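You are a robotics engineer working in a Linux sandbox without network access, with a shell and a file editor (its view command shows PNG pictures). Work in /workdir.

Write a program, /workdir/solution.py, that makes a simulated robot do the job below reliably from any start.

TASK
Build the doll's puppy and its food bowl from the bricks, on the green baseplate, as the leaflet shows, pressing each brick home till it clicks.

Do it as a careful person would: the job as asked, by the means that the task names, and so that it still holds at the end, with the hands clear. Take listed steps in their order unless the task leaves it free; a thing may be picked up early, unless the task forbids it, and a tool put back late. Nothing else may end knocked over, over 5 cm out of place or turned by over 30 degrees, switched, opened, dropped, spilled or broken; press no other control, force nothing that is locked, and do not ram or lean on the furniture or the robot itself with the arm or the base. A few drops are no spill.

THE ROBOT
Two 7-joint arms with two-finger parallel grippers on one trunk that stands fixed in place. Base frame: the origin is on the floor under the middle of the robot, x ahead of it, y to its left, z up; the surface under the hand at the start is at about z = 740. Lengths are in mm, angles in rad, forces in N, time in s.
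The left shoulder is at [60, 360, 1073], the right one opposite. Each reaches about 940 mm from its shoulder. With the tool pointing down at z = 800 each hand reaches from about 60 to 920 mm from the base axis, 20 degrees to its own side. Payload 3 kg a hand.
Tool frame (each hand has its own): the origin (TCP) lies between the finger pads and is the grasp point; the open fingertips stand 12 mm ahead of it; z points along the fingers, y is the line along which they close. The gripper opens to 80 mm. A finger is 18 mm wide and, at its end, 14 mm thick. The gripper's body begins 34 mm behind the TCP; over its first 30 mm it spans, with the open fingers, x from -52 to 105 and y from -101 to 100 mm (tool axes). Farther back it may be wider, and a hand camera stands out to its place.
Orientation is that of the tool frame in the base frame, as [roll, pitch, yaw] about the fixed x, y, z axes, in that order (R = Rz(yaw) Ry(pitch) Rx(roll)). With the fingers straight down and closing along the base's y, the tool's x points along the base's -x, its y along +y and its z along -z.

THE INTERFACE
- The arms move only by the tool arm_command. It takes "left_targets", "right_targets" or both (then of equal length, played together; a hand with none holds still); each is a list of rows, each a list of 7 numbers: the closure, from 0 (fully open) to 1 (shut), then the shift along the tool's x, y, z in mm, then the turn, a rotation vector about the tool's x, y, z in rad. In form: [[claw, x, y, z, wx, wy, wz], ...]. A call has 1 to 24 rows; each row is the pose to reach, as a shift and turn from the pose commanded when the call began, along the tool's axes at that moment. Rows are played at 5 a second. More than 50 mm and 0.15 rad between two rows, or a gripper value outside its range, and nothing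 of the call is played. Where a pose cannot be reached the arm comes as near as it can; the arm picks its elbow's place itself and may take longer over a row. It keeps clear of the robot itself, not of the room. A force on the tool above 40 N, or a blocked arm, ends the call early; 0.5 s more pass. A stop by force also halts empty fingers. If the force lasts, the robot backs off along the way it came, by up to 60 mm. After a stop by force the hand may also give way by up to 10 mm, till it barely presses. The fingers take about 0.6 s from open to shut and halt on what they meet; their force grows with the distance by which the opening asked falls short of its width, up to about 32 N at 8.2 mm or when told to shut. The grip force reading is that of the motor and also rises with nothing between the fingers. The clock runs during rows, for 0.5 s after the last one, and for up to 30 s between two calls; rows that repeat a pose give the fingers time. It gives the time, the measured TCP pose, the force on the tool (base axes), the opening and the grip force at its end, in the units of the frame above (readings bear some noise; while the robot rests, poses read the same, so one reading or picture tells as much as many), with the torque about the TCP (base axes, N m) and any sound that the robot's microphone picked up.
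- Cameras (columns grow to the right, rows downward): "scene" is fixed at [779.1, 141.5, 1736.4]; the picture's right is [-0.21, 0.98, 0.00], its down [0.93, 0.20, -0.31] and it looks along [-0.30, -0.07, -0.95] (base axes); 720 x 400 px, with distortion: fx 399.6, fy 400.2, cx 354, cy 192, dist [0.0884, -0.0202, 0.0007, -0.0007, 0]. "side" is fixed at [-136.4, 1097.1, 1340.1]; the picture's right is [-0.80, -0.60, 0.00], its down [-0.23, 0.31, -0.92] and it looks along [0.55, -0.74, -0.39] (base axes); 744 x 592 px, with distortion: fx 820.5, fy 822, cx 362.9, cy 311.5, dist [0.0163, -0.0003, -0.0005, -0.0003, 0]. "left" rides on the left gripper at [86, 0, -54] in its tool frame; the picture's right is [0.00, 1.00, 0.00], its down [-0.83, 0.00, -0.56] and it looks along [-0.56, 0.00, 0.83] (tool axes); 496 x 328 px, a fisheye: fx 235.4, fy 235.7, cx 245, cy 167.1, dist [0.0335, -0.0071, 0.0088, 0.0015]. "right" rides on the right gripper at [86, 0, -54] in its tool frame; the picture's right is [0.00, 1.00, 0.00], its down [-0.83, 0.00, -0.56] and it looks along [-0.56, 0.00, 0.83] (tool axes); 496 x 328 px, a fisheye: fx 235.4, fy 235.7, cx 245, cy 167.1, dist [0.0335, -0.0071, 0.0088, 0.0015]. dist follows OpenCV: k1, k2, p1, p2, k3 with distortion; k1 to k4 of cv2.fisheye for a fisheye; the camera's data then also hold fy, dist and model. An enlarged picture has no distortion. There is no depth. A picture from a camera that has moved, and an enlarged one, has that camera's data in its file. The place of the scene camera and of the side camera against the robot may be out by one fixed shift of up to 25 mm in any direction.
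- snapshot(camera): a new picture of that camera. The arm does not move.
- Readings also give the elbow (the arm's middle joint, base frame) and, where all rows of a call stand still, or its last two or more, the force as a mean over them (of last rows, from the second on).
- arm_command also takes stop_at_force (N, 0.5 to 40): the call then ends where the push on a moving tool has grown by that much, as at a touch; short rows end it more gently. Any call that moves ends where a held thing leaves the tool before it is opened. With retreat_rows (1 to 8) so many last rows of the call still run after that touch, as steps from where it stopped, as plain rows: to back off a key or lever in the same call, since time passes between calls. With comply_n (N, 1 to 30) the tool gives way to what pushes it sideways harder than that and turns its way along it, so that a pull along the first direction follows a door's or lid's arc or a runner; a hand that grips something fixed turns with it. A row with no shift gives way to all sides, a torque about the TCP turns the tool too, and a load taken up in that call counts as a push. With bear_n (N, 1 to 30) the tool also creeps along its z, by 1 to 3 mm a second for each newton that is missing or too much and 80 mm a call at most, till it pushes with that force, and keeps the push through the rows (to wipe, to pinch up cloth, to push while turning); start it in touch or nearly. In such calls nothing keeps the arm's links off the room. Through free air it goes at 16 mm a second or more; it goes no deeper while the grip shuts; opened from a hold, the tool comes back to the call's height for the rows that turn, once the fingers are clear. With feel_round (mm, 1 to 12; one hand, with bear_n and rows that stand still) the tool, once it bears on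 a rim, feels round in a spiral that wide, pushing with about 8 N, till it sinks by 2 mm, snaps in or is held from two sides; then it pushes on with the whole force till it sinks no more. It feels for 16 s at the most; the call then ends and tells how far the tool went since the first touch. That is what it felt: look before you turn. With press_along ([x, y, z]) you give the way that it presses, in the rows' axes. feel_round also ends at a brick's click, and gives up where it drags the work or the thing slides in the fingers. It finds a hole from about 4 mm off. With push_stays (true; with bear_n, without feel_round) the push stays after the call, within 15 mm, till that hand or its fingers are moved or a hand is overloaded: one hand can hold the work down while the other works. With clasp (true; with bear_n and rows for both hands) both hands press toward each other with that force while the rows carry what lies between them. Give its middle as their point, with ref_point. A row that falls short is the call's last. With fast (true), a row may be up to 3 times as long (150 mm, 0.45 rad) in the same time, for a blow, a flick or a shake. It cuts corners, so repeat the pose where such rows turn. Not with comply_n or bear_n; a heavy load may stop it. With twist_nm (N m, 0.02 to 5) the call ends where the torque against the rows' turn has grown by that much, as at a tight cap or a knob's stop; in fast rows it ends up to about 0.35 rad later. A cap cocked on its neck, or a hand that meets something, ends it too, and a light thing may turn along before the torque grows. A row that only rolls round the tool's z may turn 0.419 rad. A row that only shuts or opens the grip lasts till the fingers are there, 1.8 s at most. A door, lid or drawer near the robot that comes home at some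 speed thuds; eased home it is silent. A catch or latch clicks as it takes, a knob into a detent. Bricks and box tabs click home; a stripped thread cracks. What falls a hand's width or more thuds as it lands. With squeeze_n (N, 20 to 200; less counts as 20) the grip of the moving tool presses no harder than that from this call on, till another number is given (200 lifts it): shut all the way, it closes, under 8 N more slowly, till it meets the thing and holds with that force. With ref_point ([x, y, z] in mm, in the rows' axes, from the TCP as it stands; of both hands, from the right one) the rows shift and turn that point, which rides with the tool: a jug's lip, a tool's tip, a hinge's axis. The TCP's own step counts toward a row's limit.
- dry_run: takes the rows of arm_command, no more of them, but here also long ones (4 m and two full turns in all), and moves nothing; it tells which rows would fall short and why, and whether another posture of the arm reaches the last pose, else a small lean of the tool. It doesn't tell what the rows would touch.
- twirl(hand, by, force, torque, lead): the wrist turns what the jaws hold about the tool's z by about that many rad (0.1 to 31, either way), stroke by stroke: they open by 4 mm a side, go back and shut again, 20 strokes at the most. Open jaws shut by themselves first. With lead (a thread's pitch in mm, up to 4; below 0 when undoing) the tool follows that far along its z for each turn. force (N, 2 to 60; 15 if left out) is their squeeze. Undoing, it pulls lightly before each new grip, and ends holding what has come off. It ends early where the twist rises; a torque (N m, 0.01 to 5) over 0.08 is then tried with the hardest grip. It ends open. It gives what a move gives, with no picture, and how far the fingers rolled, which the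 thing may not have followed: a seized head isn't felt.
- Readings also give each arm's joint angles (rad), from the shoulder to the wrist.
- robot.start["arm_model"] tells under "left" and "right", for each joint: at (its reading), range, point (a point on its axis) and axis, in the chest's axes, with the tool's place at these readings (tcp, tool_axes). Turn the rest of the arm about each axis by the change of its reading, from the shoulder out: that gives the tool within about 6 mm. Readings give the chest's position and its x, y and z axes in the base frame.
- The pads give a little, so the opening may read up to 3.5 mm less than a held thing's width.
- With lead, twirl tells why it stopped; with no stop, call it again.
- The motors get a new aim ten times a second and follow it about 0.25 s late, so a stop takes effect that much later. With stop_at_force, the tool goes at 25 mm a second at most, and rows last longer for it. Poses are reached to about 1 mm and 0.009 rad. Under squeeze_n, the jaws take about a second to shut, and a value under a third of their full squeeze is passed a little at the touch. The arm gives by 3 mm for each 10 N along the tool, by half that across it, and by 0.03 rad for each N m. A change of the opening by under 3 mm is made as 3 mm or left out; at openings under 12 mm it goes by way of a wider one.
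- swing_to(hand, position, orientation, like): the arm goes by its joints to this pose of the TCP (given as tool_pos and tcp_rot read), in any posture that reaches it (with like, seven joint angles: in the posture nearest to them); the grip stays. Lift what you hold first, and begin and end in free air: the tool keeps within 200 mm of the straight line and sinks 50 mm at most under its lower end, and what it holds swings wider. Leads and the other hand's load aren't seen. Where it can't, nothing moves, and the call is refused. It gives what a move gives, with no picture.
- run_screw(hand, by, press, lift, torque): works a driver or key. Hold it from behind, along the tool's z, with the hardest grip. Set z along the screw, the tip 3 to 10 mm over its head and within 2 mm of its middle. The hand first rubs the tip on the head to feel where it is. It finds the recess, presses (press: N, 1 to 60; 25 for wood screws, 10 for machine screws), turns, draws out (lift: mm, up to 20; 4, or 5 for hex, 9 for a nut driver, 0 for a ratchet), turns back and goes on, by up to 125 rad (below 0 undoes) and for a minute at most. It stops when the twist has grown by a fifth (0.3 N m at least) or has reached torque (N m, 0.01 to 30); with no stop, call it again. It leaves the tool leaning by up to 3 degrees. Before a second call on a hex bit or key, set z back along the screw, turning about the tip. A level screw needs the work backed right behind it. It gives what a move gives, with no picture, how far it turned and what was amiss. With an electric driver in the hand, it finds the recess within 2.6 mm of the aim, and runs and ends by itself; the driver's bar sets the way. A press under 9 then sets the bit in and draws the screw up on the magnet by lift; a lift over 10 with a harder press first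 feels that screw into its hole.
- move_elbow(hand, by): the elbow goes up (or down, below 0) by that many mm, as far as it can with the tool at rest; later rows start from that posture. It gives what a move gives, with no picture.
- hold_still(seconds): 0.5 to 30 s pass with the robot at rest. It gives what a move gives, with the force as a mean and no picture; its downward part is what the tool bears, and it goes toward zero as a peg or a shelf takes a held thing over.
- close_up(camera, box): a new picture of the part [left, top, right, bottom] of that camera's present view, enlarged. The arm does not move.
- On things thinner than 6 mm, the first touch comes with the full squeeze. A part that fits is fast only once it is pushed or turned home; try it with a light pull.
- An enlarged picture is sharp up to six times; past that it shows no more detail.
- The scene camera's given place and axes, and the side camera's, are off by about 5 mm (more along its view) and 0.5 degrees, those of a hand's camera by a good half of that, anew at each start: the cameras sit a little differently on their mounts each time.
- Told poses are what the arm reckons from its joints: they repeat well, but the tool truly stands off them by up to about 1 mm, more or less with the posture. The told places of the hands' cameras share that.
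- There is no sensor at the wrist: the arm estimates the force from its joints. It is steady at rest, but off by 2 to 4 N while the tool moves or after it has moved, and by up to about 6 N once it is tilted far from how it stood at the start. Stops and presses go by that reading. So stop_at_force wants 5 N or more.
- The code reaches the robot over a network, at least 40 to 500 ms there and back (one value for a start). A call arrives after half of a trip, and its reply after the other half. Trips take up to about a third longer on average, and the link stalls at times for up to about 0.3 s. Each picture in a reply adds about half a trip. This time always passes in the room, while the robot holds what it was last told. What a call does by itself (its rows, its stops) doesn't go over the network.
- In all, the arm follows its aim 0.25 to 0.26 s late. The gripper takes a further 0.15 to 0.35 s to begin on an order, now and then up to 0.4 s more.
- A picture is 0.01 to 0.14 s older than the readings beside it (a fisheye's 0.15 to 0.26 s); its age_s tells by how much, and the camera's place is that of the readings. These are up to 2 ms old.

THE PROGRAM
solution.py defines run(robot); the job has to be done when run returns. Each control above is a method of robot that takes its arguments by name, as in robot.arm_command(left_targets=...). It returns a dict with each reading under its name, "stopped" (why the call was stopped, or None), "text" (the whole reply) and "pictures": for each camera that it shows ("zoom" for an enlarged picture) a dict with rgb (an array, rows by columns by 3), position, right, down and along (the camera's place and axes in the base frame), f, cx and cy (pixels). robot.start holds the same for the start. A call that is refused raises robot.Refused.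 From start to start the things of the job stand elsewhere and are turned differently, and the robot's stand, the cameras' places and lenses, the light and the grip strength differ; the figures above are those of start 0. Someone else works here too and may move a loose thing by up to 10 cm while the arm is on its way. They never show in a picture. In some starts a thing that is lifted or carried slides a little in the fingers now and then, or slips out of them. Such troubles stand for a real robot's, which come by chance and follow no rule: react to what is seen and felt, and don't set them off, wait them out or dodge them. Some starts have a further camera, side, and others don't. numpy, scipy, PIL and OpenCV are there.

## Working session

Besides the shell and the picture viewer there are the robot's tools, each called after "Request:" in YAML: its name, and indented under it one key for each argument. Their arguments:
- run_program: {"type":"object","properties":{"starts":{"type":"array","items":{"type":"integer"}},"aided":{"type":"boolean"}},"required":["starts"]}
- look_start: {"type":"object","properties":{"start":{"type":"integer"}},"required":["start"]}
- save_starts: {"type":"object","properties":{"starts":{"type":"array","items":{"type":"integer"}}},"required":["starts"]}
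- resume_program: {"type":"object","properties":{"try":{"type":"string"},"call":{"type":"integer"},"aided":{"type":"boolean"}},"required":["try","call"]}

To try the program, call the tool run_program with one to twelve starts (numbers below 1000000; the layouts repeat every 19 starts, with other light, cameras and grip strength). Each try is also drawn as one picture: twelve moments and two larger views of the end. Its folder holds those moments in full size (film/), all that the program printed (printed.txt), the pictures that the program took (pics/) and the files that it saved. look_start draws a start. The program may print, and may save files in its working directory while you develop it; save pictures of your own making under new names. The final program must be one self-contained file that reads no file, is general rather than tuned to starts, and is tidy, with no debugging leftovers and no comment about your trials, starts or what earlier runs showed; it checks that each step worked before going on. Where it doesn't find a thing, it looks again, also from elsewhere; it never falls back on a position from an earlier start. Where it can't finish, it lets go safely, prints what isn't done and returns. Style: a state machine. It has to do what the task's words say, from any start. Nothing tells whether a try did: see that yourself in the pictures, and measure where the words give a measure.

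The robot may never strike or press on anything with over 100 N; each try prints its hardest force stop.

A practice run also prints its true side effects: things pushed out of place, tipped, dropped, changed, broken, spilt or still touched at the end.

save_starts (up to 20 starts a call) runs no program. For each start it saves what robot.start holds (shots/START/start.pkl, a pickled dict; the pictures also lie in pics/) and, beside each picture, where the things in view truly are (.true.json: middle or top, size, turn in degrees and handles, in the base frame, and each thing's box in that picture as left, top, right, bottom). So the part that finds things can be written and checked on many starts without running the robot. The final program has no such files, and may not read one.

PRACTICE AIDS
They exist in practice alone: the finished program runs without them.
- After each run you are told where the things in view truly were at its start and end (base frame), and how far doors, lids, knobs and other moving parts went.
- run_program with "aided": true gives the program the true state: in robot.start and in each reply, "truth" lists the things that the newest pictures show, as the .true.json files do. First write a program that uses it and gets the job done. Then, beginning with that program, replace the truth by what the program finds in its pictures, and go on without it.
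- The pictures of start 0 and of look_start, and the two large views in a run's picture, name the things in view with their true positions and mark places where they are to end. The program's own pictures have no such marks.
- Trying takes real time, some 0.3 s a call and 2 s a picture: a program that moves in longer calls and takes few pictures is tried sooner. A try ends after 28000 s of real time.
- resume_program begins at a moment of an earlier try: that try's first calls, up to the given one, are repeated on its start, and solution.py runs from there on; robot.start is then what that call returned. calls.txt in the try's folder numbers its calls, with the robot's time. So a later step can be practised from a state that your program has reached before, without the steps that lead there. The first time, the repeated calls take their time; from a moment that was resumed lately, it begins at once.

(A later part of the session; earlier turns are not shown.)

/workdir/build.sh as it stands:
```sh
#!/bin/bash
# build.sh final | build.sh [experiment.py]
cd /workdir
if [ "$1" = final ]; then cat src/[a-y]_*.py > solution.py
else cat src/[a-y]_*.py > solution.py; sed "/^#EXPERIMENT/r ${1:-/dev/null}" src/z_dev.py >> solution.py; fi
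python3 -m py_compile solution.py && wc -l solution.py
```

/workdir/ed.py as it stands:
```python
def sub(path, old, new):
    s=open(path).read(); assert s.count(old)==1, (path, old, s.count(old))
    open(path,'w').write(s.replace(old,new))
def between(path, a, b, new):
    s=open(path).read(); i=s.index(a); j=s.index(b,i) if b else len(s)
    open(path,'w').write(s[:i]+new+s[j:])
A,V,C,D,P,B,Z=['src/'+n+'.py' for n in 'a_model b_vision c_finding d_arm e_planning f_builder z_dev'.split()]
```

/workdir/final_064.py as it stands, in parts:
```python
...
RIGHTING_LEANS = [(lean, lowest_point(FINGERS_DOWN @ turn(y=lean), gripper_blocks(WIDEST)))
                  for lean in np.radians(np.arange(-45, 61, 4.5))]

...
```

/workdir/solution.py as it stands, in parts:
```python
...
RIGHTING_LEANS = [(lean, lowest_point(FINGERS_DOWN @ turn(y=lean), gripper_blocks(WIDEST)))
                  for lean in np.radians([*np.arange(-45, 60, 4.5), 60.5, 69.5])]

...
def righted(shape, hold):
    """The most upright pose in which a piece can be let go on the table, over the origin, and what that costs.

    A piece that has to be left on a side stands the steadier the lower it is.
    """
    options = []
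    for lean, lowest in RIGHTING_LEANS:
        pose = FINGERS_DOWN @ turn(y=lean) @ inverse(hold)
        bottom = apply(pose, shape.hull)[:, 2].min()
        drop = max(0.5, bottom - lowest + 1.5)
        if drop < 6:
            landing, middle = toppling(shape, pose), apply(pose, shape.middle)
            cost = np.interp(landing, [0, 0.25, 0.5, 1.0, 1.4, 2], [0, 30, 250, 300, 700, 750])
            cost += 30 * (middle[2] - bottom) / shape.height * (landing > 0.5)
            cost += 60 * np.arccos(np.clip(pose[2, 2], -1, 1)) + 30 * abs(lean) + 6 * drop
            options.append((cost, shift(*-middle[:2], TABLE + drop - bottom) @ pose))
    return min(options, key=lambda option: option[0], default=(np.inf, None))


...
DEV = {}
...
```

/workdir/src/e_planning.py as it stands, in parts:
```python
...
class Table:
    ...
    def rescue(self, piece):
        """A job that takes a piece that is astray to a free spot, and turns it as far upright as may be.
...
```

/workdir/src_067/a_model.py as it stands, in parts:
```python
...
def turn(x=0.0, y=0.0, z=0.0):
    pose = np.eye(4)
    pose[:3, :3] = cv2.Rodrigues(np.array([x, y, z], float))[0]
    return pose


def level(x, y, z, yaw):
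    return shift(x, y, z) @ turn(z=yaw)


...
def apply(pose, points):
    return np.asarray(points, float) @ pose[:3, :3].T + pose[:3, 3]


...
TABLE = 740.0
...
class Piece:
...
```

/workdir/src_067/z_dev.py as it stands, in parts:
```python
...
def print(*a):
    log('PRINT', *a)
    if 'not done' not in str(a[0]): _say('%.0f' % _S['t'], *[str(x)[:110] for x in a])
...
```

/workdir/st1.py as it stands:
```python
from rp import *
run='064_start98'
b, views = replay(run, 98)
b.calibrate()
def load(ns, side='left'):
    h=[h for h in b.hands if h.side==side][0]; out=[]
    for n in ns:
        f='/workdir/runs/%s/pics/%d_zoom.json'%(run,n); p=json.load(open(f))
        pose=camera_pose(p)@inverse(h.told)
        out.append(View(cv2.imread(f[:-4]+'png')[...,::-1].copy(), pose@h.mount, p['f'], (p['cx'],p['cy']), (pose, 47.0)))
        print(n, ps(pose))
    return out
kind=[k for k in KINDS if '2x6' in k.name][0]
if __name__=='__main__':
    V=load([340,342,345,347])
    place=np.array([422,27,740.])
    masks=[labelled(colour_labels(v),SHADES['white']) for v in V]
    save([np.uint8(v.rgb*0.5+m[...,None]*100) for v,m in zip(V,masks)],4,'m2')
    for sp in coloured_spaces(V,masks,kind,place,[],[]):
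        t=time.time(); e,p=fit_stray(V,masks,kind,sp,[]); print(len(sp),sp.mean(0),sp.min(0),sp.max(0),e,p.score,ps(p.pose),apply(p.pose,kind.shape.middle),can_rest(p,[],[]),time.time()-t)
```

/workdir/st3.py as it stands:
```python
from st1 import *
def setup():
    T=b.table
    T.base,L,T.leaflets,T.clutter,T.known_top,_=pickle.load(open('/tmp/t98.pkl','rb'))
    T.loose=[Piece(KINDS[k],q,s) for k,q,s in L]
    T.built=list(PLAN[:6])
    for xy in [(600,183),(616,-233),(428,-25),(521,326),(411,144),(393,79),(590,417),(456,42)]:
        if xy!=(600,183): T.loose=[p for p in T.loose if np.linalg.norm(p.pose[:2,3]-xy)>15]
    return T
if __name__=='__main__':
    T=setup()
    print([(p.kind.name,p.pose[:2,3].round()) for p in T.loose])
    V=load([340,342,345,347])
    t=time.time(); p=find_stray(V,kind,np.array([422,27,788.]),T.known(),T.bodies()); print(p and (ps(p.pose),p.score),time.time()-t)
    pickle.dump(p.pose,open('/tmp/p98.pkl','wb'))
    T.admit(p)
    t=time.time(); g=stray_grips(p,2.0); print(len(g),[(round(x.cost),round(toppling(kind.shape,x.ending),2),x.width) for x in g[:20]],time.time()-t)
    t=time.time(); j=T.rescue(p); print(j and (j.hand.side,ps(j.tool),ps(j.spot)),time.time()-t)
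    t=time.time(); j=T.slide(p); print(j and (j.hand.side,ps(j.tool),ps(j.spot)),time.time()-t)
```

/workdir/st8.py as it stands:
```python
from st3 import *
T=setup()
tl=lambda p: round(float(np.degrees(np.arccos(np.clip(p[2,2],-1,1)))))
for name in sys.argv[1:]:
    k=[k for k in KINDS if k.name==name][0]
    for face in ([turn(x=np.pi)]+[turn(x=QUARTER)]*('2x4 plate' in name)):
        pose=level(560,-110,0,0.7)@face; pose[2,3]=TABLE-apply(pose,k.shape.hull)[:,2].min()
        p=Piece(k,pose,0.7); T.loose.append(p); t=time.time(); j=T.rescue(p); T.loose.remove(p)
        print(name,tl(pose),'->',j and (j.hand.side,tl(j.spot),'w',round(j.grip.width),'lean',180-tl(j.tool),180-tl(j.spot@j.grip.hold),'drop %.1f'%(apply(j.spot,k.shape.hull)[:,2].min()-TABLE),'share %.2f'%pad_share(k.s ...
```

Request:
run_program:
  starts: [7,1,11,5]
  aided: true

```text
start 7: the program ran to its end; ended at 410 s after 136 calls; force stops 0; side effects: none; picture: runs/067_start7/film.png
truly, at the start (base frame, mm): green base plate middle [667.0, 80.0, 745.0], turned 91.0 degrees; white two-by-two brick middle [423.0, 1.0, 752.0], turned 27.0 degrees; white two-by-two brick middle [581.0, 165.0, 752.0], turned 90.0 degrees; orange two-by-two brick middle [712.0, 253.0, 752.0], turned 151.0 degrees; orange two-by-two brick middle [580.0, -103.0, 752.0], turned -102.0 degrees; blue two-by-two brick middle [548.0, 97.0, 752.0], turned 118.0 degrees; yellow two-by-two building tile middle [450.0, -224.0, 743.0], turned 179.0 degrees; white two-by-six building plate middle [450.0, 272.0, 745.0], turned -56.0 degrees; orange two-by-four brick middle [597.0, -218.0, 752.0], turned -97.0 degrees; white two-by-two brick middle [566.0, -45.0, 752.0], turned 93.0 degrees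; brown two-by-two building tile middle [563.0, 253.0, 743.0], turned 15.0 degrees; orange two-by-two sloped brick middle [842.0, 315.0, 752.0], turned 121.0 degrees; red two-by-two building plate middle [657.0, -72.0, 745.0], turned 139.0 degrees; white two-by-three brick middle [611.0, 415.0, 752.0], turned -47.0 degrees; orange two-by-four building plate middle [472.0, -148.0, 745.0], turned 74.0 degrees; black one-by-two building tile middle [643.0, 252.0, 743.0], turned 138.0 degrees
truly, at the end (base frame, mm): green base plate middle [667.0, 80.0, 745.0], turned 91.0 degrees; white two-by-two brick middle [423.0, 1.0, 752.0], turned 27.0 degrees; white two-by-two brick middle [581.0, 165.0, 752.0], turned 90.0 degrees; orange two-by-two brick middle [712.0, 253.0, 752.0], turned 151.0 degrees; orange two-by-two brick middle [580.0, -103.0, 752.0], turned -102.0 degrees; blue two-by-two brick middle [548.0, 97.0, 752.0], turned 118.0 degrees; yellow two-by-two building tile middle [450.0, -224.0, 743.0], turned 179.0 degrees; white two-by-six building plate middle [450.0, 272.0, 745.0], turned -56.0 degrees; orange two-by-four brick middle [597.0, -218.0, 752.0], turned -97.0 degrees; white two-by-two brick middle [566.0, -45.0, 752.0], turned 93.0 degrees; brown two-by-two building tile middle [563.0, 253.0, 743.0], turned 15.0 degrees; orange two-by-two sloped brick middle [842.0, 315.0, 752.0], turned 121.0 degrees; red two-by-two building plate middle [657.0, -72.0, 745.0], turned 139.0 degrees; white two-by-three brick middle [611.0, 415.0, 752.0], turned -47.0 degrees; orange two-by-four building plate middle [472.0, -148.0, 745.0], turned 74.0 degrees; black one-by-two building tile middle [643.0, 252.0, 743.0], turned 138.0 degrees
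116 HUNT orange 2x4 plate at [564. 337.] pics 31.. -> [563.9 337.1 772.0 | -149.7] tilt 90 score 0.64
199 HUNT orange 2x4 plate at [521.  36.] pics 35.. -> [521.6 35.9 750.6 | -30.4] tilt 180 score 0.83
199 FLIPPED [180]
290 HUNT orange 2x4 plate at [546. 355.] pics 39.. -> [569.0 357.2 740.0 | 0.8] tilt 0 score 0.77
373 HUNT orange 2x4 plate at [498. 355.] pics 46.. -> [533.4 355.2 750.4 | 0.1] tilt 180 score 0.83
built 0 troubles 4 real 679

start 1: the program ran to its end; ended at 445 s after 143 calls; force stops 0; side effects: none; picture: runs/067_start1/film.png
truly, at the start (base frame, mm): green base plate middle [701.0, -99.0, 745.0], turned -91.0 degrees; white two-by-two brick middle [799.0, -195.0, 752.0], turned 95.0 degrees; white two-by-two brick middle [713.0, 384.0, 752.0], turned -94.0 degrees; orange two-by-two brick middle [590.0, 120.0, 752.0], turned -29.0 degrees; orange two-by-two brick middle [578.0, -89.0, 752.0], turned -51.0 degrees; blue two-by-two brick middle [615.0, 186.0, 752.0], turned 84.0 degrees; yellow two-by-two building tile middle [669.0, -218.0, 743.0], turned 57.0 degrees; white two-by-six building plate middle [789.0, 23.0, 745.0], turned 87.0 degrees; orange two-by-four brick middle [555.0, -387.0, 752.0], turned -165.0 degrees; white two-by-two brick middle [586.0, -229.0, 752.0], turned 7.0 degrees; brown two-by-two building tile middle [781.0, 309.0, 743.0], turned -21.0 degrees; orange two-by-two sloped brick middle [724.0, 151.0, 752.0], turned 95.0 degrees; red two-by-two building plate middle [503.0, 144.0, 745.0], turned 179.0 degrees; white two-by-three brick middle [712.0, 57.0, 752.0], turned -175.0 degrees; orange two-by-four building plate middle [505.0, -201.0, 745.0], turned 173.0 degrees; black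 one-by-two building tile middle [640.0, 53.0, 743.0], turned 41.0 degrees
truly, at the end (base frame, mm): green base plate middle [701.0, -99.0, 745.0], turned -91.0 degrees; white two-by-two brick middle [799.0, -195.0, 752.0], turned 95.0 degrees; white two-by-two brick middle [713.0, 384.0, 752.0], turned -94.0 degrees; orange two-by-two brick middle [590.0, 120.0, 752.0], turned -29.0 degrees; orange two-by-two brick middle [578.0, -89.0, 752.0], turned -51.0 degrees; blue two-by-two brick middle [615.0, 186.0, 752.0], turned 84.0 degrees; yellow two-by-two building tile middle [669.0, -218.0, 743.0], turned 57.0 degrees; white two-by-six building plate middle [789.0, 23.0, 745.0], turned 87.0 degrees; orange two-by-four brick middle [555.0, -387.0, 752.0], turned -165.0 degrees; white two-by-two brick middle [586.0, -229.0, 752.0], turned 7.0 degrees; brown two-by-two building tile middle [781.0, 309.0, 743.0], turned -21.0 degrees; orange two-by-two sloped brick middle [724.0, 151.0, 752.0], turned 95.0 degrees; red two-by-two building plate middle [503.0, 144.0, 745.0], turned 179.0 degrees; white two-by-three brick middle [712.0, 57.0, 752.0], turned -175.0 degrees; orange two-by-four building plate middle [617.0, 259.0, 745.0], turned 30.0 degrees; black one-by-two building tile middle [640.0, 53.0, 743.0], turned 41.0 degrees
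128 HUNT orange 2x4 plate at [ 626. -308.] pics 31.. -> [604.4 -295.6 750.6 | 147.0] tilt 179 score 0.79
128 FLIPPED [179]
217 HUNT orange 2x4 plate at [642. 272.] pics 35.. -> [619.2 259.2 740.0 | -150.5] tilt 0 score 0.70
316 HUNT orange 2x4 plate at [ 626. -309.] pics 42.. -> [597.0 -293.4 750.6 | -29.8] tilt 180 score 0.80
316 FLIPPED [180]
407 HUNT orange 2x4 plate at [641. 272.] pics 46.. -> [616.3 258.7 740.0 | 30.0] tilt 0 score 0.71
built 0 troubles 4 real 686

start 11: the program ran to its end; ended at 373 s after 118 calls; force stops 0; side effects: none; picture: runs/067_start11/film.png
truly, at the start (base frame, mm): green base plate middle [558.0, -118.0, 745.0], turned -90.0 degrees; white two-by-two brick middle [577.0, -383.0, 752.0], turned 1.0 degrees; white two-by-two brick middle [584.0, 133.0, 752.0], turned -47.0 degrees; orange two-by-two brick middle [521.0, 70.0, 752.0], turned -11.0 degrees; orange two-by-two brick middle [504.0, -333.0, 752.0], turned -69.0 degrees; blue two-by-two brick middle [681.0, 199.0, 752.0], turned 165.0 degrees; yellow two-by-two building tile middle [626.0, -446.0, 743.0], turned -104.0 degrees; white two-by-six building plate middle [432.0, 0.0, 745.0], turned -155.0 degrees; orange two-by-four brick middle [423.0, -232.0, 752.0], turned 75.0 degrees; white two-by-two brick middle [674.0, -171.0, 752.0], turned 134.0 degrees; brown two-by-two building tile middle [618.0, 34.0, 743.0], turned 69.0 degrees; orange two-by-two sloped brick middle [464.0, 224.0, 752.0], turned -13.0 degrees; red two-by-two building plate middle [425.0, -148.0, 745.0], turned -99.0 degrees; white two-by-three brick middle [661.0, -86.0, 752.0], turned -73.0 degrees; orange two-by-four building plate middle [538.0, -472.0,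 745.0], turned 173.0 degrees; black one-by-two building tile middle [472.0, 77.0, 743.0], turned -69.0 degrees
truly, at the end (base frame, mm): green base plate middle [558.0, -118.0, 745.0], turned -90.0 degrees; white two-by-two brick middle [577.0, -383.0, 752.0], turned 1.0 degrees; white two-by-two brick middle [584.0, 133.0, 752.0], turned -47.0 degrees; orange two-by-two brick middle [521.0, 70.0, 752.0], turned -11.0 degrees; orange two-by-two brick middle [504.0, -333.0, 752.0], turned -69.0 degrees; blue two-by-two brick middle [681.0, 199.0, 752.0], turned 165.0 degrees; yellow two-by-two building tile middle [626.0, -446.0, 743.0], turned -104.0 degrees; white two-by-six building plate middle [452.0, 176.0, 745.0], turned -30.0 degrees; orange two-by-four brick middle [423.0, -232.0, 752.0], turned 75.0 degrees; white two-by-two brick middle [674.0, -171.0, 752.0], turned 134.0 degrees; brown two-by-two building tile middle [618.0, 34.0, 743.0], turned 69.0 degrees; orange two-by-two sloped brick middle [464.0, 224.0, 752.0], turned -13.0 degrees; red two-by-two building plate middle [425.0, -148.0, 745.0], turned -99.0 degrees; white two-by-three brick middle [661.0, -86.0, 752.0], turned -73.0 degrees; orange two-by-four building plate middle [538.0, -472.0, 745.0], turned 173.0 degrees; black one-by-two building tile middle [472.0, 77.0, 743.0], turned -69.0 degrees
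115 HUNT white 2x6 plate at [497. 150.] pics 31.. -> [496.3 150.2 789.0 | 150.0] tilt 90 score 0.59
213 HUNT white 2x6 plate at [500. 149.] pics 35.. -> [501.0 142.5 751.9 | 38.0] tilt 180 score 0.79
213 FLIPPED [180]
286 HUNT white 2x6 plate at [503. 147.] pics 39.. -> [451.6 175.4 752.3 | -30.1] tilt 180 score 0.77
337 HUNT white 2x6 plate at [452. 175.] pics 43.. -> [451.5 175.6 752.5 | -30.1] tilt 180 score 0.78
built 0 troubles 3 real 709

start 5: the program ran to its end; ended at 355 s after 137 calls; force stops 0; side effects: none; picture: runs/067_start5/film.png
truly, at the start (base frame, mm): green base plate middle [579.0, -84.0, 745.0], turned -92.0 degrees; white two-by-two brick middle [480.0, -321.0, 752.0], turned 12.0 degrees; white two-by-two brick middle [513.0, 110.0, 752.0], turned 133.0 degrees; orange two-by-two brick middle [700.0, -58.0, 752.0], turned 170.0 degrees; orange two-by-two brick middle [610.0, -325.0, 752.0], turned -112.0 degrees; blue two-by-two brick middle [723.0, 328.0, 752.0], turned 64.0 degrees; yellow two-by-two building tile middle [695.0, -308.0, 743.0], turned -28.0 degrees; white two-by-six building plate middle [666.0, 206.0, 745.0], turned -104.0 degrees; orange two-by-four brick middle [566.0, 49.0, 752.0], turned 14.0 degrees; white two-by-two brick middle [626.0, -426.0, 752.0], turned 161.0 degrees; brown two-by-two building tile middle [447.0, 167.0, 743.0], turned -165.0 degrees; orange two-by-two sloped brick middle [467.0, 19.0, 752.0], turned -146.0 degrees; red two-by-two building plate middle [520.0, -487.0, 745.0], turned 72.0 degrees; white two-by-three brick middle [583.0, -227.0, 752.0], turned 15.0 degrees; orange two-by-four building plate middle [720.0, -192.0, 745.0], turned -25.0 degrees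; black one-by-two building tile middle [450.0, 85.0, 743.0], turned -3.0 degrees
truly, at the end (base frame, mm): green base plate middle [579.0, -84.0, 745.0], turned -92.0 degrees; white two-by-two brick middle [480.0, -321.0, 752.0], turned 12.0 degrees; white two-by-two brick middle [513.0, 110.0, 752.0], turned 133.0 degrees; orange two-by-two brick middle [700.0, -58.0, 752.0], turned 170.0 degrees; orange two-by-two brick middle [610.0, -325.0, 752.0], turned -112.0 degrees; blue two-by-two brick middle [723.0, 328.0, 752.0], turned 64.0 degrees; yellow two-by-two building tile middle [695.0, -308.0, 743.0], turned -28.0 degrees; white two-by-six building plate middle [656.0, 146.0, 745.0], turned 15.0 degrees; orange two-by-four brick middle [566.0, 49.0, 752.0], turned 14.0 degrees; white two-by-two brick middle [626.0, -426.0, 752.0], turned 161.0 degrees; brown two-by-two building tile middle [447.0, 167.0, 743.0], turned -165.0 degrees; orange two-by-two sloped brick middle [467.0, 33.0, 752.0], turned -148.0 degrees; red two-by-two building plate middle [520.0, -487.0, 745.0], turned 72.0 degrees; white two-by-three brick middle [583.0, -227.0, 752.0], turned 15.0 degrees; orange two-by-four building plate middle [720.0, -192.0, 745.0], turned -25.0 degrees; black one-by-two building tile middle [450.0, 85.0, 743.0], turned -3.0 degrees
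97 HUNT white 2x6 plate at [464. -88.] pics 31.. -> [480.7 -58.0 749.7 | -119.1] tilt 180 score 0.74
97 FLIPPED [180]
155 set_down: the right hand was stopped in row 1 (right hand): the arm was blocked (forearm on something outside)
183 set_down: the right hand fell short
224 HUNT white 2x6 plate at [480. -58.] pics 43.. -> [481.0 -57.8 750.5 | -118.8] tilt 180 score 0.77
316 HUNT white 2x6 plate at [682. 154.] pics 47.. -> [656.2 145.6 740.0 | 15.5] tilt 0 score 0.61
built 0 troubles 5 real 706
```

```bash
cd /workdir && grep -n -B6 -A14 "arm was blocked" runs/067_start5/log.txt | cut -c1-210 | sed -n 1,34p; grep -h -A12 "RESCUE tilt 1[78][0-9] -> 81" runs/067_start*/log.txt | grep -E "JOB" | cut -c1-170; ls runs/067_start5/film
```

```text
48- 138.7    cmd r 1  [470.6, -77.3, 755.8] F [1.2, 3.4, 1.8] w 30.7 j 0.9 0.5 -0.2 2.3 2.1 0.3 -2.4
49- 141.5    cmd r 4 {'stop_at_force': 15} [461.5, -93.7, 794.8] F [3.2, 3.7, 1.0] w 30.7 j 0.9 0.4 -0.2 2.4 2.0 0.3 -2.3
50- 141.5    TAKEN [-0.33  0.   -0.52  0.   -1.87  0.  ] z 48.73
51- 141.5 SET_DOWN (real 326 call 68)
52- 147.1    cmd r 24  [587.3, 50.7, 877.2] F [0.1, -0.8, 0.0] w 30.7 j 1.2 0.7 -0.5 1.8 -0.3 0.7 -1.4
53- 151.0    cmd r 16  [673.1, 149.1, 840.6] F [2.8, 3.4, 2.4] w 30.7 j 1.6 1.7 -1.4 1.5 -0.6 -0.3 -0.9
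54: 153.3     move_elbow stopped (right hand): the arm was blocked (forearm on something outside); the commanded pose is now the measured one
55: 154.6    cmd r 2 {'stop_at_force': 9} [676.8, 151.4, 845.8] F [1.9, 2.2, 1.4] w 30.7 j 1.5 1.6 -1.1 1.6 0.2 -0.3 -1.9 stopped in row 1 (right hand): the arm was blocked (forearm on something outside); the c
56: 154.6 PRINT set_down: the right hand was stopped in row 1 (right hand): the arm was blocked (forearm on something outside); the commanded pose is now the measured one
57- 154.6 RECOVER (real 346 call 72)
58- 158.2    cmd r 2  [676.6, 150.8, 879.5] F [3.3, 2.5, 0.3] w 30.7 j 1.5 1.5 -1.1 1.6 0.2 -0.3 -1.9
59- 164.0    cmd r 24  [394.8, 180.6, 964.7] F [1.5, -1.8, -2.5] w 30.7 j 1.8 1.2 -1.2 1.2 0.5 1.7 -1.1
60- 169.3    cmd r 23  [548.9, 214.4, 1059.6] F [-0.4, 0.6, -0.4] w 30.7 j 1.4 1.1 -1.3 0.9 1.1 1.7 0.5
61- 171.8    base [577.7 -83.1 740.0 | -91.5]
62- 171.8    stock [577.7 -83.1 740.0 | -91.5] missing ['white 2x6 plate'] 19
63- 171.8 SET_DOWN (real 377 call 82)
64- 179.9    cmd r 24  [395.2, 236.3, 967.3] F [0.2, -0.8, -0.9] w 30.7 j 1.1 1.0 0.1 0.8 -0.3 1.8 -0.4 right hand out of reach, approached as far as the arm can: row 18 (row 18: the arm would meet the other ar
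65- 180.8    cmd r 23  [397.5, 235.7, 966.2] F [0.1, -0.6, -0.7] w 30.7 j 1.1 1.0 0.1 0.8 -0.3 1.8 -0.4 right hand out of reach, approached as far as the arm can: row 1 (row 1: the arm would meet the other arm;
66- 181.7    cmd r 24 {'stop_at_force': 10} [397.5, 235.8, 966.4] F [-0.1, -0.6, -0.8] w 30.7 j 1.1 1.0 0.1 0.8 -0.3 1.8 -0.4 right hand out of reach, approached as far as the arm can: row 1 (row 1: the arm wou
67- 182.7    cmd r 4 {'stop_at_force': 10} [397.5, 235.8, 966.3] F [0.0, -0.2, -0.6] w 30.7 j 1.1 1.0 0.1 0.8 -0.3 1.8 -0.4 right hand out of reach, approached as far as the arm can: row 1 (row 1: the arm would
68- 182.7 PRINT set_down: the right hand fell short
69- 182.7 RECOVER (real 389 call 86)
70- 186.4    cmd r 2  [397.6, 235.7, 1001.2] F [-0.6, -1.0, -1.0] w 30.7 j 1.1 1.0 0.1 0.7 -0.3 1.9 -0.4
 128.2    JOB right orange 2x4 plate [616.7 -303.6 756.4 | 147.0] seat None spot [640.5 271.6 771.8 | -150.0] cost 345 grip 289 w 31 open 46 slack 149
 316.2    JOB right orange 2x4 plate [609.8 -300.7 756.4 | 150.2] seat None spot [640.5 271.6 771.8 | 30.0] cost 345 grip 291 w 31 open 46 slack 152
  97.3    JOB right white 2x6 plate [470.2 -77.0 756.4 | 60.9] seat None spot [682.0 152.9 787.6 | 15.0] cost 288 grip 209 w 31 open 46 slack 8
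 223.9    JOB right white 2x6 plate [470.6 -76.8 756.3 | 61.2] seat None spot [682.0 152.9 787.6 | 15.0] cost 278 grip 198 w 31 open 46 slack 9
 198.8    JOB left orange 2x4 plate [540.4 24.9 756.5 | 149.6] seat None spot [545.6 355.3 771.8 | -180.0] cost 338 grip 291 w 31 open 46 slack 87
00_0s.png
01_11s.png
02_29s.png
03_62s.png
04_82s.png
05_94s.png
06_151s.png
07_173s.png
08_204s.png
09_260s.png
10_305s.png
11_355s.png
```

View /workdir/runs/067_start5/film.png

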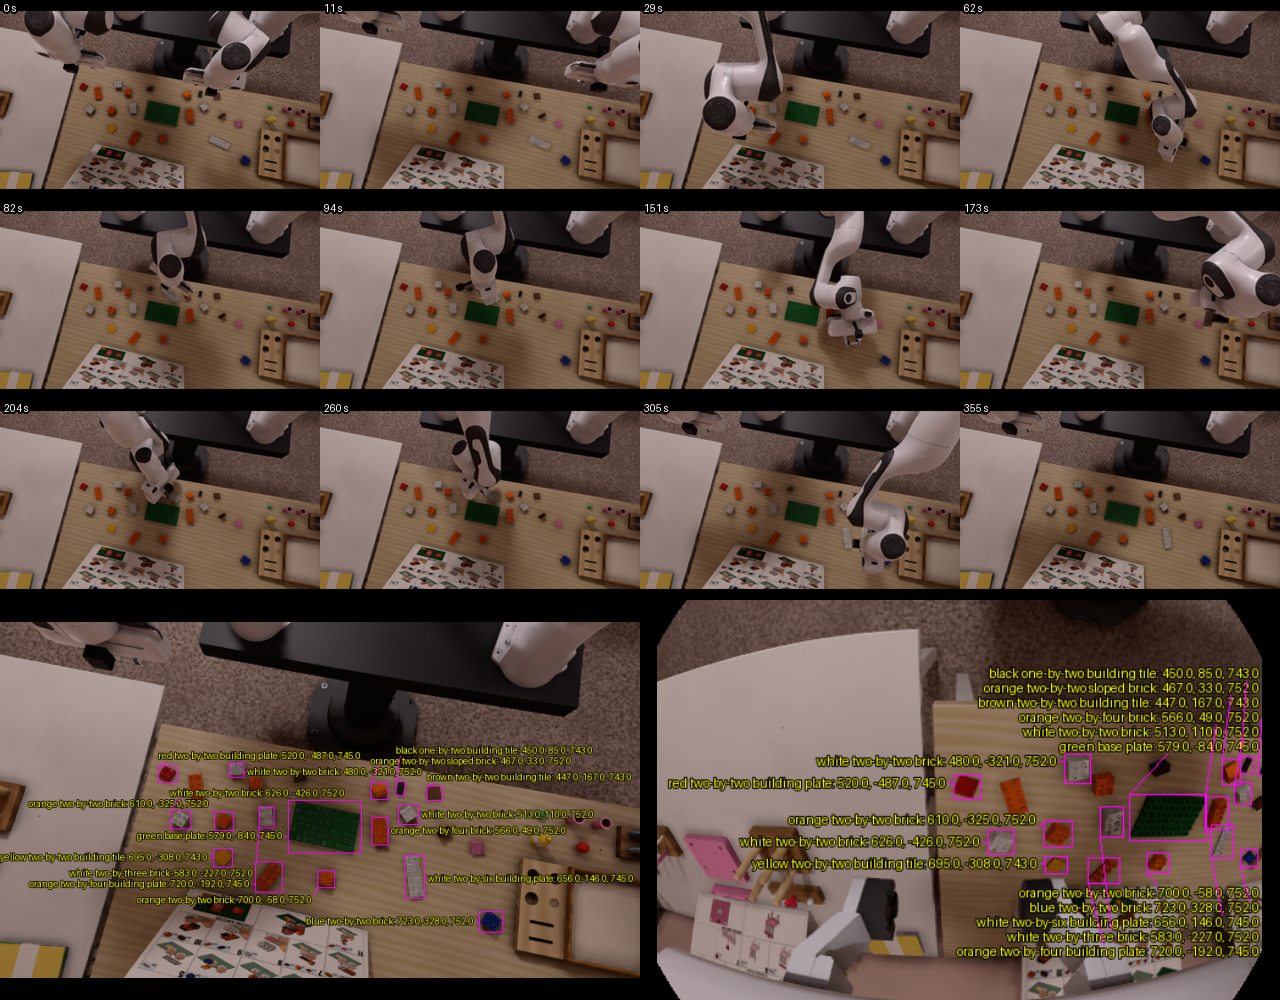

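```bash
cd /workdir && python - <<'EOF'
from ed import *
sub(P,'np.radians([*np.arange(-45, 60, 4.5), 60.5, 69.5])]','np.radians(np.arange(-45, 61, 4.5))]')
sub(P,'cost += 30 * (middle[2] - bottom) / shape.height * (landing > 0.5)','cost += 60 * min((middle[2] - bottom) / shape.height, 5) * (landing > 0.5)')
EOF
export OMP_NUM_THREADS=1 OPENBLAS_NUM_THREADS=1; (timeout 50 python st8.py "white 2x6 plate" "red 2x2 plate" "white 2x3 brick" "black 1x2 tile" > /tmp/o4.txt 2>&1 &) ; timeout 50 python st8.py "orange 2x4 plate" "white 2x2 brick" "orange 2x4 brick"; sleep 2; cat /tmp/o4.txt; ./build.sh final; awk 'length>120' solution.py; python -m pyflakes solution.py 2>/dev/null; cp solution.py final_068.py; cp -r src src_068; diff final_064.py final_068.py
```

```text
orange 2x4 plate 180 -> ('right', 92, 'w', 63, 'lean', 30, 58, 'drop 0.5', 'share 0.19', array([ 586., -195.])) 6s
orange 2x4 plate 90 -> ('right', 29, 'w', 63, 'lean', 20, 40, 'drop 0.5', 'share 0.36', array([464., -74.])) 5s
white 2x2 brick 180 -> ('left', 92, 'w', 31, 'lean', 30, 58, 'drop 0.5', 'share 0.49', array([427., -43.])) 6s
orange 2x4 brick 180 -> ('left', 92, 'w', 63, 'lean', 30, 58, 'drop 0.5', 'share 0.49', array([427., -43.])) 7s
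white 2x6 plate 180 -> ('right', 180, 'w', 31, 'lean', 0, 0, 'drop 0.5', 'share 0.42', array([443.,  25.])) 3s
red 2x2 plate 180 -> ('right', 92, 'w', 31, 'lean', 30, 58, 'drop 0.5', 'share 0.19', array([ 566., -195.])) 5s
white 2x3 brick 180 -> ('left', 92, 'w', 47, 'lean', 30, 58, 'drop 0.5', 'share 0.49', array([427., -43.])) 6s
black 1x2 tile 180 -> ('left', 101, 'w', 31, 'lean', 30, 49, 'drop 5.3', 'share 0.08', array([463., -38.])) 3s
2269 solution.py
943,944c943,947
< def find_stray(views, kind, place, known, build):
<     """The piece of a kind that pictures from several sides show near a place, among known pieces and the build."""
---
> def find_stray(views, kind, place, known, build, let_go):
>     """The piece of a kind that pictures from several sides show near a place, among known pieces and the build.
> 
>     Shade can hide its colour, so the space in which such a piece was let go is searched whatever its colour.
>     """
949a953,956
>     for piece in let_go:
>         if piece.kind is kind and apart(piece.pose, shift(*place)) < 45:
>             widened = [mask | silhouettes(view, [piece.body]) for view, mask in zip(views, masks)]
>             fits.append(fit_stray(views, widened, kind, apply(piece.pose, kind.shape.surface), bodies))
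1016c1023
<         self.width = reply[self.side + "_width"]
---
>         self.width, self.clock = reply[self.side + "_width"], reply["t"]
1313c1320,1323
<     """The most upright pose in which a piece can be let go on the table, over the origin, and what that costs."""
---
>     """The most upright pose in which a piece can be let go on the table, over the origin, and what that costs.
> 
>     A piece that has to be left on a side stands the steadier the lower it is.
>     """
1320c1330,1332
<             cost = np.interp(toppling(shape, pose), [0, 0.25, 0.5, 1.0, 1.4, 2], [0, 30, 250, 300, 700, 750])
---
>             landing, middle = toppling(shape, pose), apply(pose, shape.middle)
>             cost = np.interp(landing, [0, 0.25, 0.5, 1.0, 1.4, 2], [0, 30, 250, 300, 700, 750])
>             cost += 60 * min((middle[2] - bottom) / shape.height, 5) * (landing > 0.5)
1322c1334
<             options.append((cost, shift(*-apply(pose, shape.middle)[:2], TABLE + drop - bottom) @ pose))
---
>             options.append((cost, shift(*-middle[:2], TABLE + drop - bottom) @ pose))
1392a1405
>         self.let_go = []   # pieces as they left the fingers, until they have been looked for
1414c1427
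<         bodies = self.bodies(seats) + [piece.body for piece in self.loose if piece is not without]
---
>         bodies = self.bodies(seats) + [piece.body for piece in self.loose + self.let_go if piece is not without]
1549c1562
<         """Free places on the known part of the table top, the handiest first."""
---
>         """Free places on the known part of the table top, the handiest first; a piece may topple, but not off it."""
1554a1568,1569
>         if piece.astray:
>             cost -= 4 * np.minimum([self.inside_top(place) for place in grid], piece.kind.shape.half.max())
1720a1736
> PATIENCE = 1200.0           # s that may go into one piece
1756c1772
<         self.skew = 0.0
---
>         self.skew, self.last_seated = 0.0, self.clock
1773a1790,1793
>     def clock(self):
>         return max(hand.clock for hand in self.hands)
> 
>     @property
2008,2009c2028,2029
<             piece = find_stray(views, kind, place, table.known(), table.bodies()) if len(views) > 1 else None
<             if piece is None:
---
>             piece = len(views) > 1 and find_stray(views, kind, place, table.known(), table.bodies(), table.let_go)
>             if not piece:
2018c2038
<         self.joints_before = None
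---
>         self.joints_before, self.table.let_go = None, []
2027c2047
<         if not self.table.open_seats or self.detours > MOST_DETOURS:
---
>         if not self.table.open_seats or self.detours > MOST_DETOURS or self.clock > self.last_seated + PATIENCE:
2098c2118
<         self.suspects = [(piece.kind, pose[:3, 3])]
---
>         self.suspects, self.table.let_go = [(piece.kind, pose[:3, 3])], [Piece(piece.kind, pose)]
2178c2198
<         self.surveys = 0
---
>         self.surveys, self.last_seated = 0, self.clock
```

```bash
cd /workdir && cat > st9.py <<'EOF'
from st3 import *
T=setup()
tl=lambda p: round(float(np.degrees(np.arccos(np.clip(p[2,2],-1,1)))))
k=kind
for x,y,yaw in eval(sys.argv[1]):
    pose=level(x,y,0,yaw)@turn(x=np.pi); out=[]
    for step in range(3):
        pose[2,3]+=TABLE-apply(pose,k.shape.hull)[:,2].min()
        p=Piece(k,pose,0.7); T.loose.append(p); j=T.rescue(p); T.loose.remove(p)
        out.append(j and (tl(j.spot),180-tl(j.tool),180-tl(j.spot@j.grip.hold),j.spot[:2,3].round().tolist()))
        if not j or tl(j.spot)<95: break
        pose=j.spot.copy()
    print((x,y,yaw),out,flush=True)
EOF
export OMP_NUM_THREADS=1 OPENBLAS_NUM_THREADS=1; (timeout 45 python st9.py "[(560,-110,0.7),(500,350,0)]" > /tmp/o4.txt 2>&1 &) ; timeout 45 python st9.py "[(590,225,2.3),(430,20,1)]"; sleep 1; cat /tmp/o4.txt
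```

```text
(590, 225, 2.3) [None]
(560, -110, 0.7) [(180, 0, 0, [443.0, 25.0]), (90, 45, 45, [566.0, -175.0])]
(500, 350, 0) [(90, 45, 45, [445.0, 3.0])]
```

```bash
cd /workdir && cmp solution.py final_068.py && grep -c "DEV\|_S\[" solution.py; pgrep -fa "st[0-9].py"
```

```text
0
```

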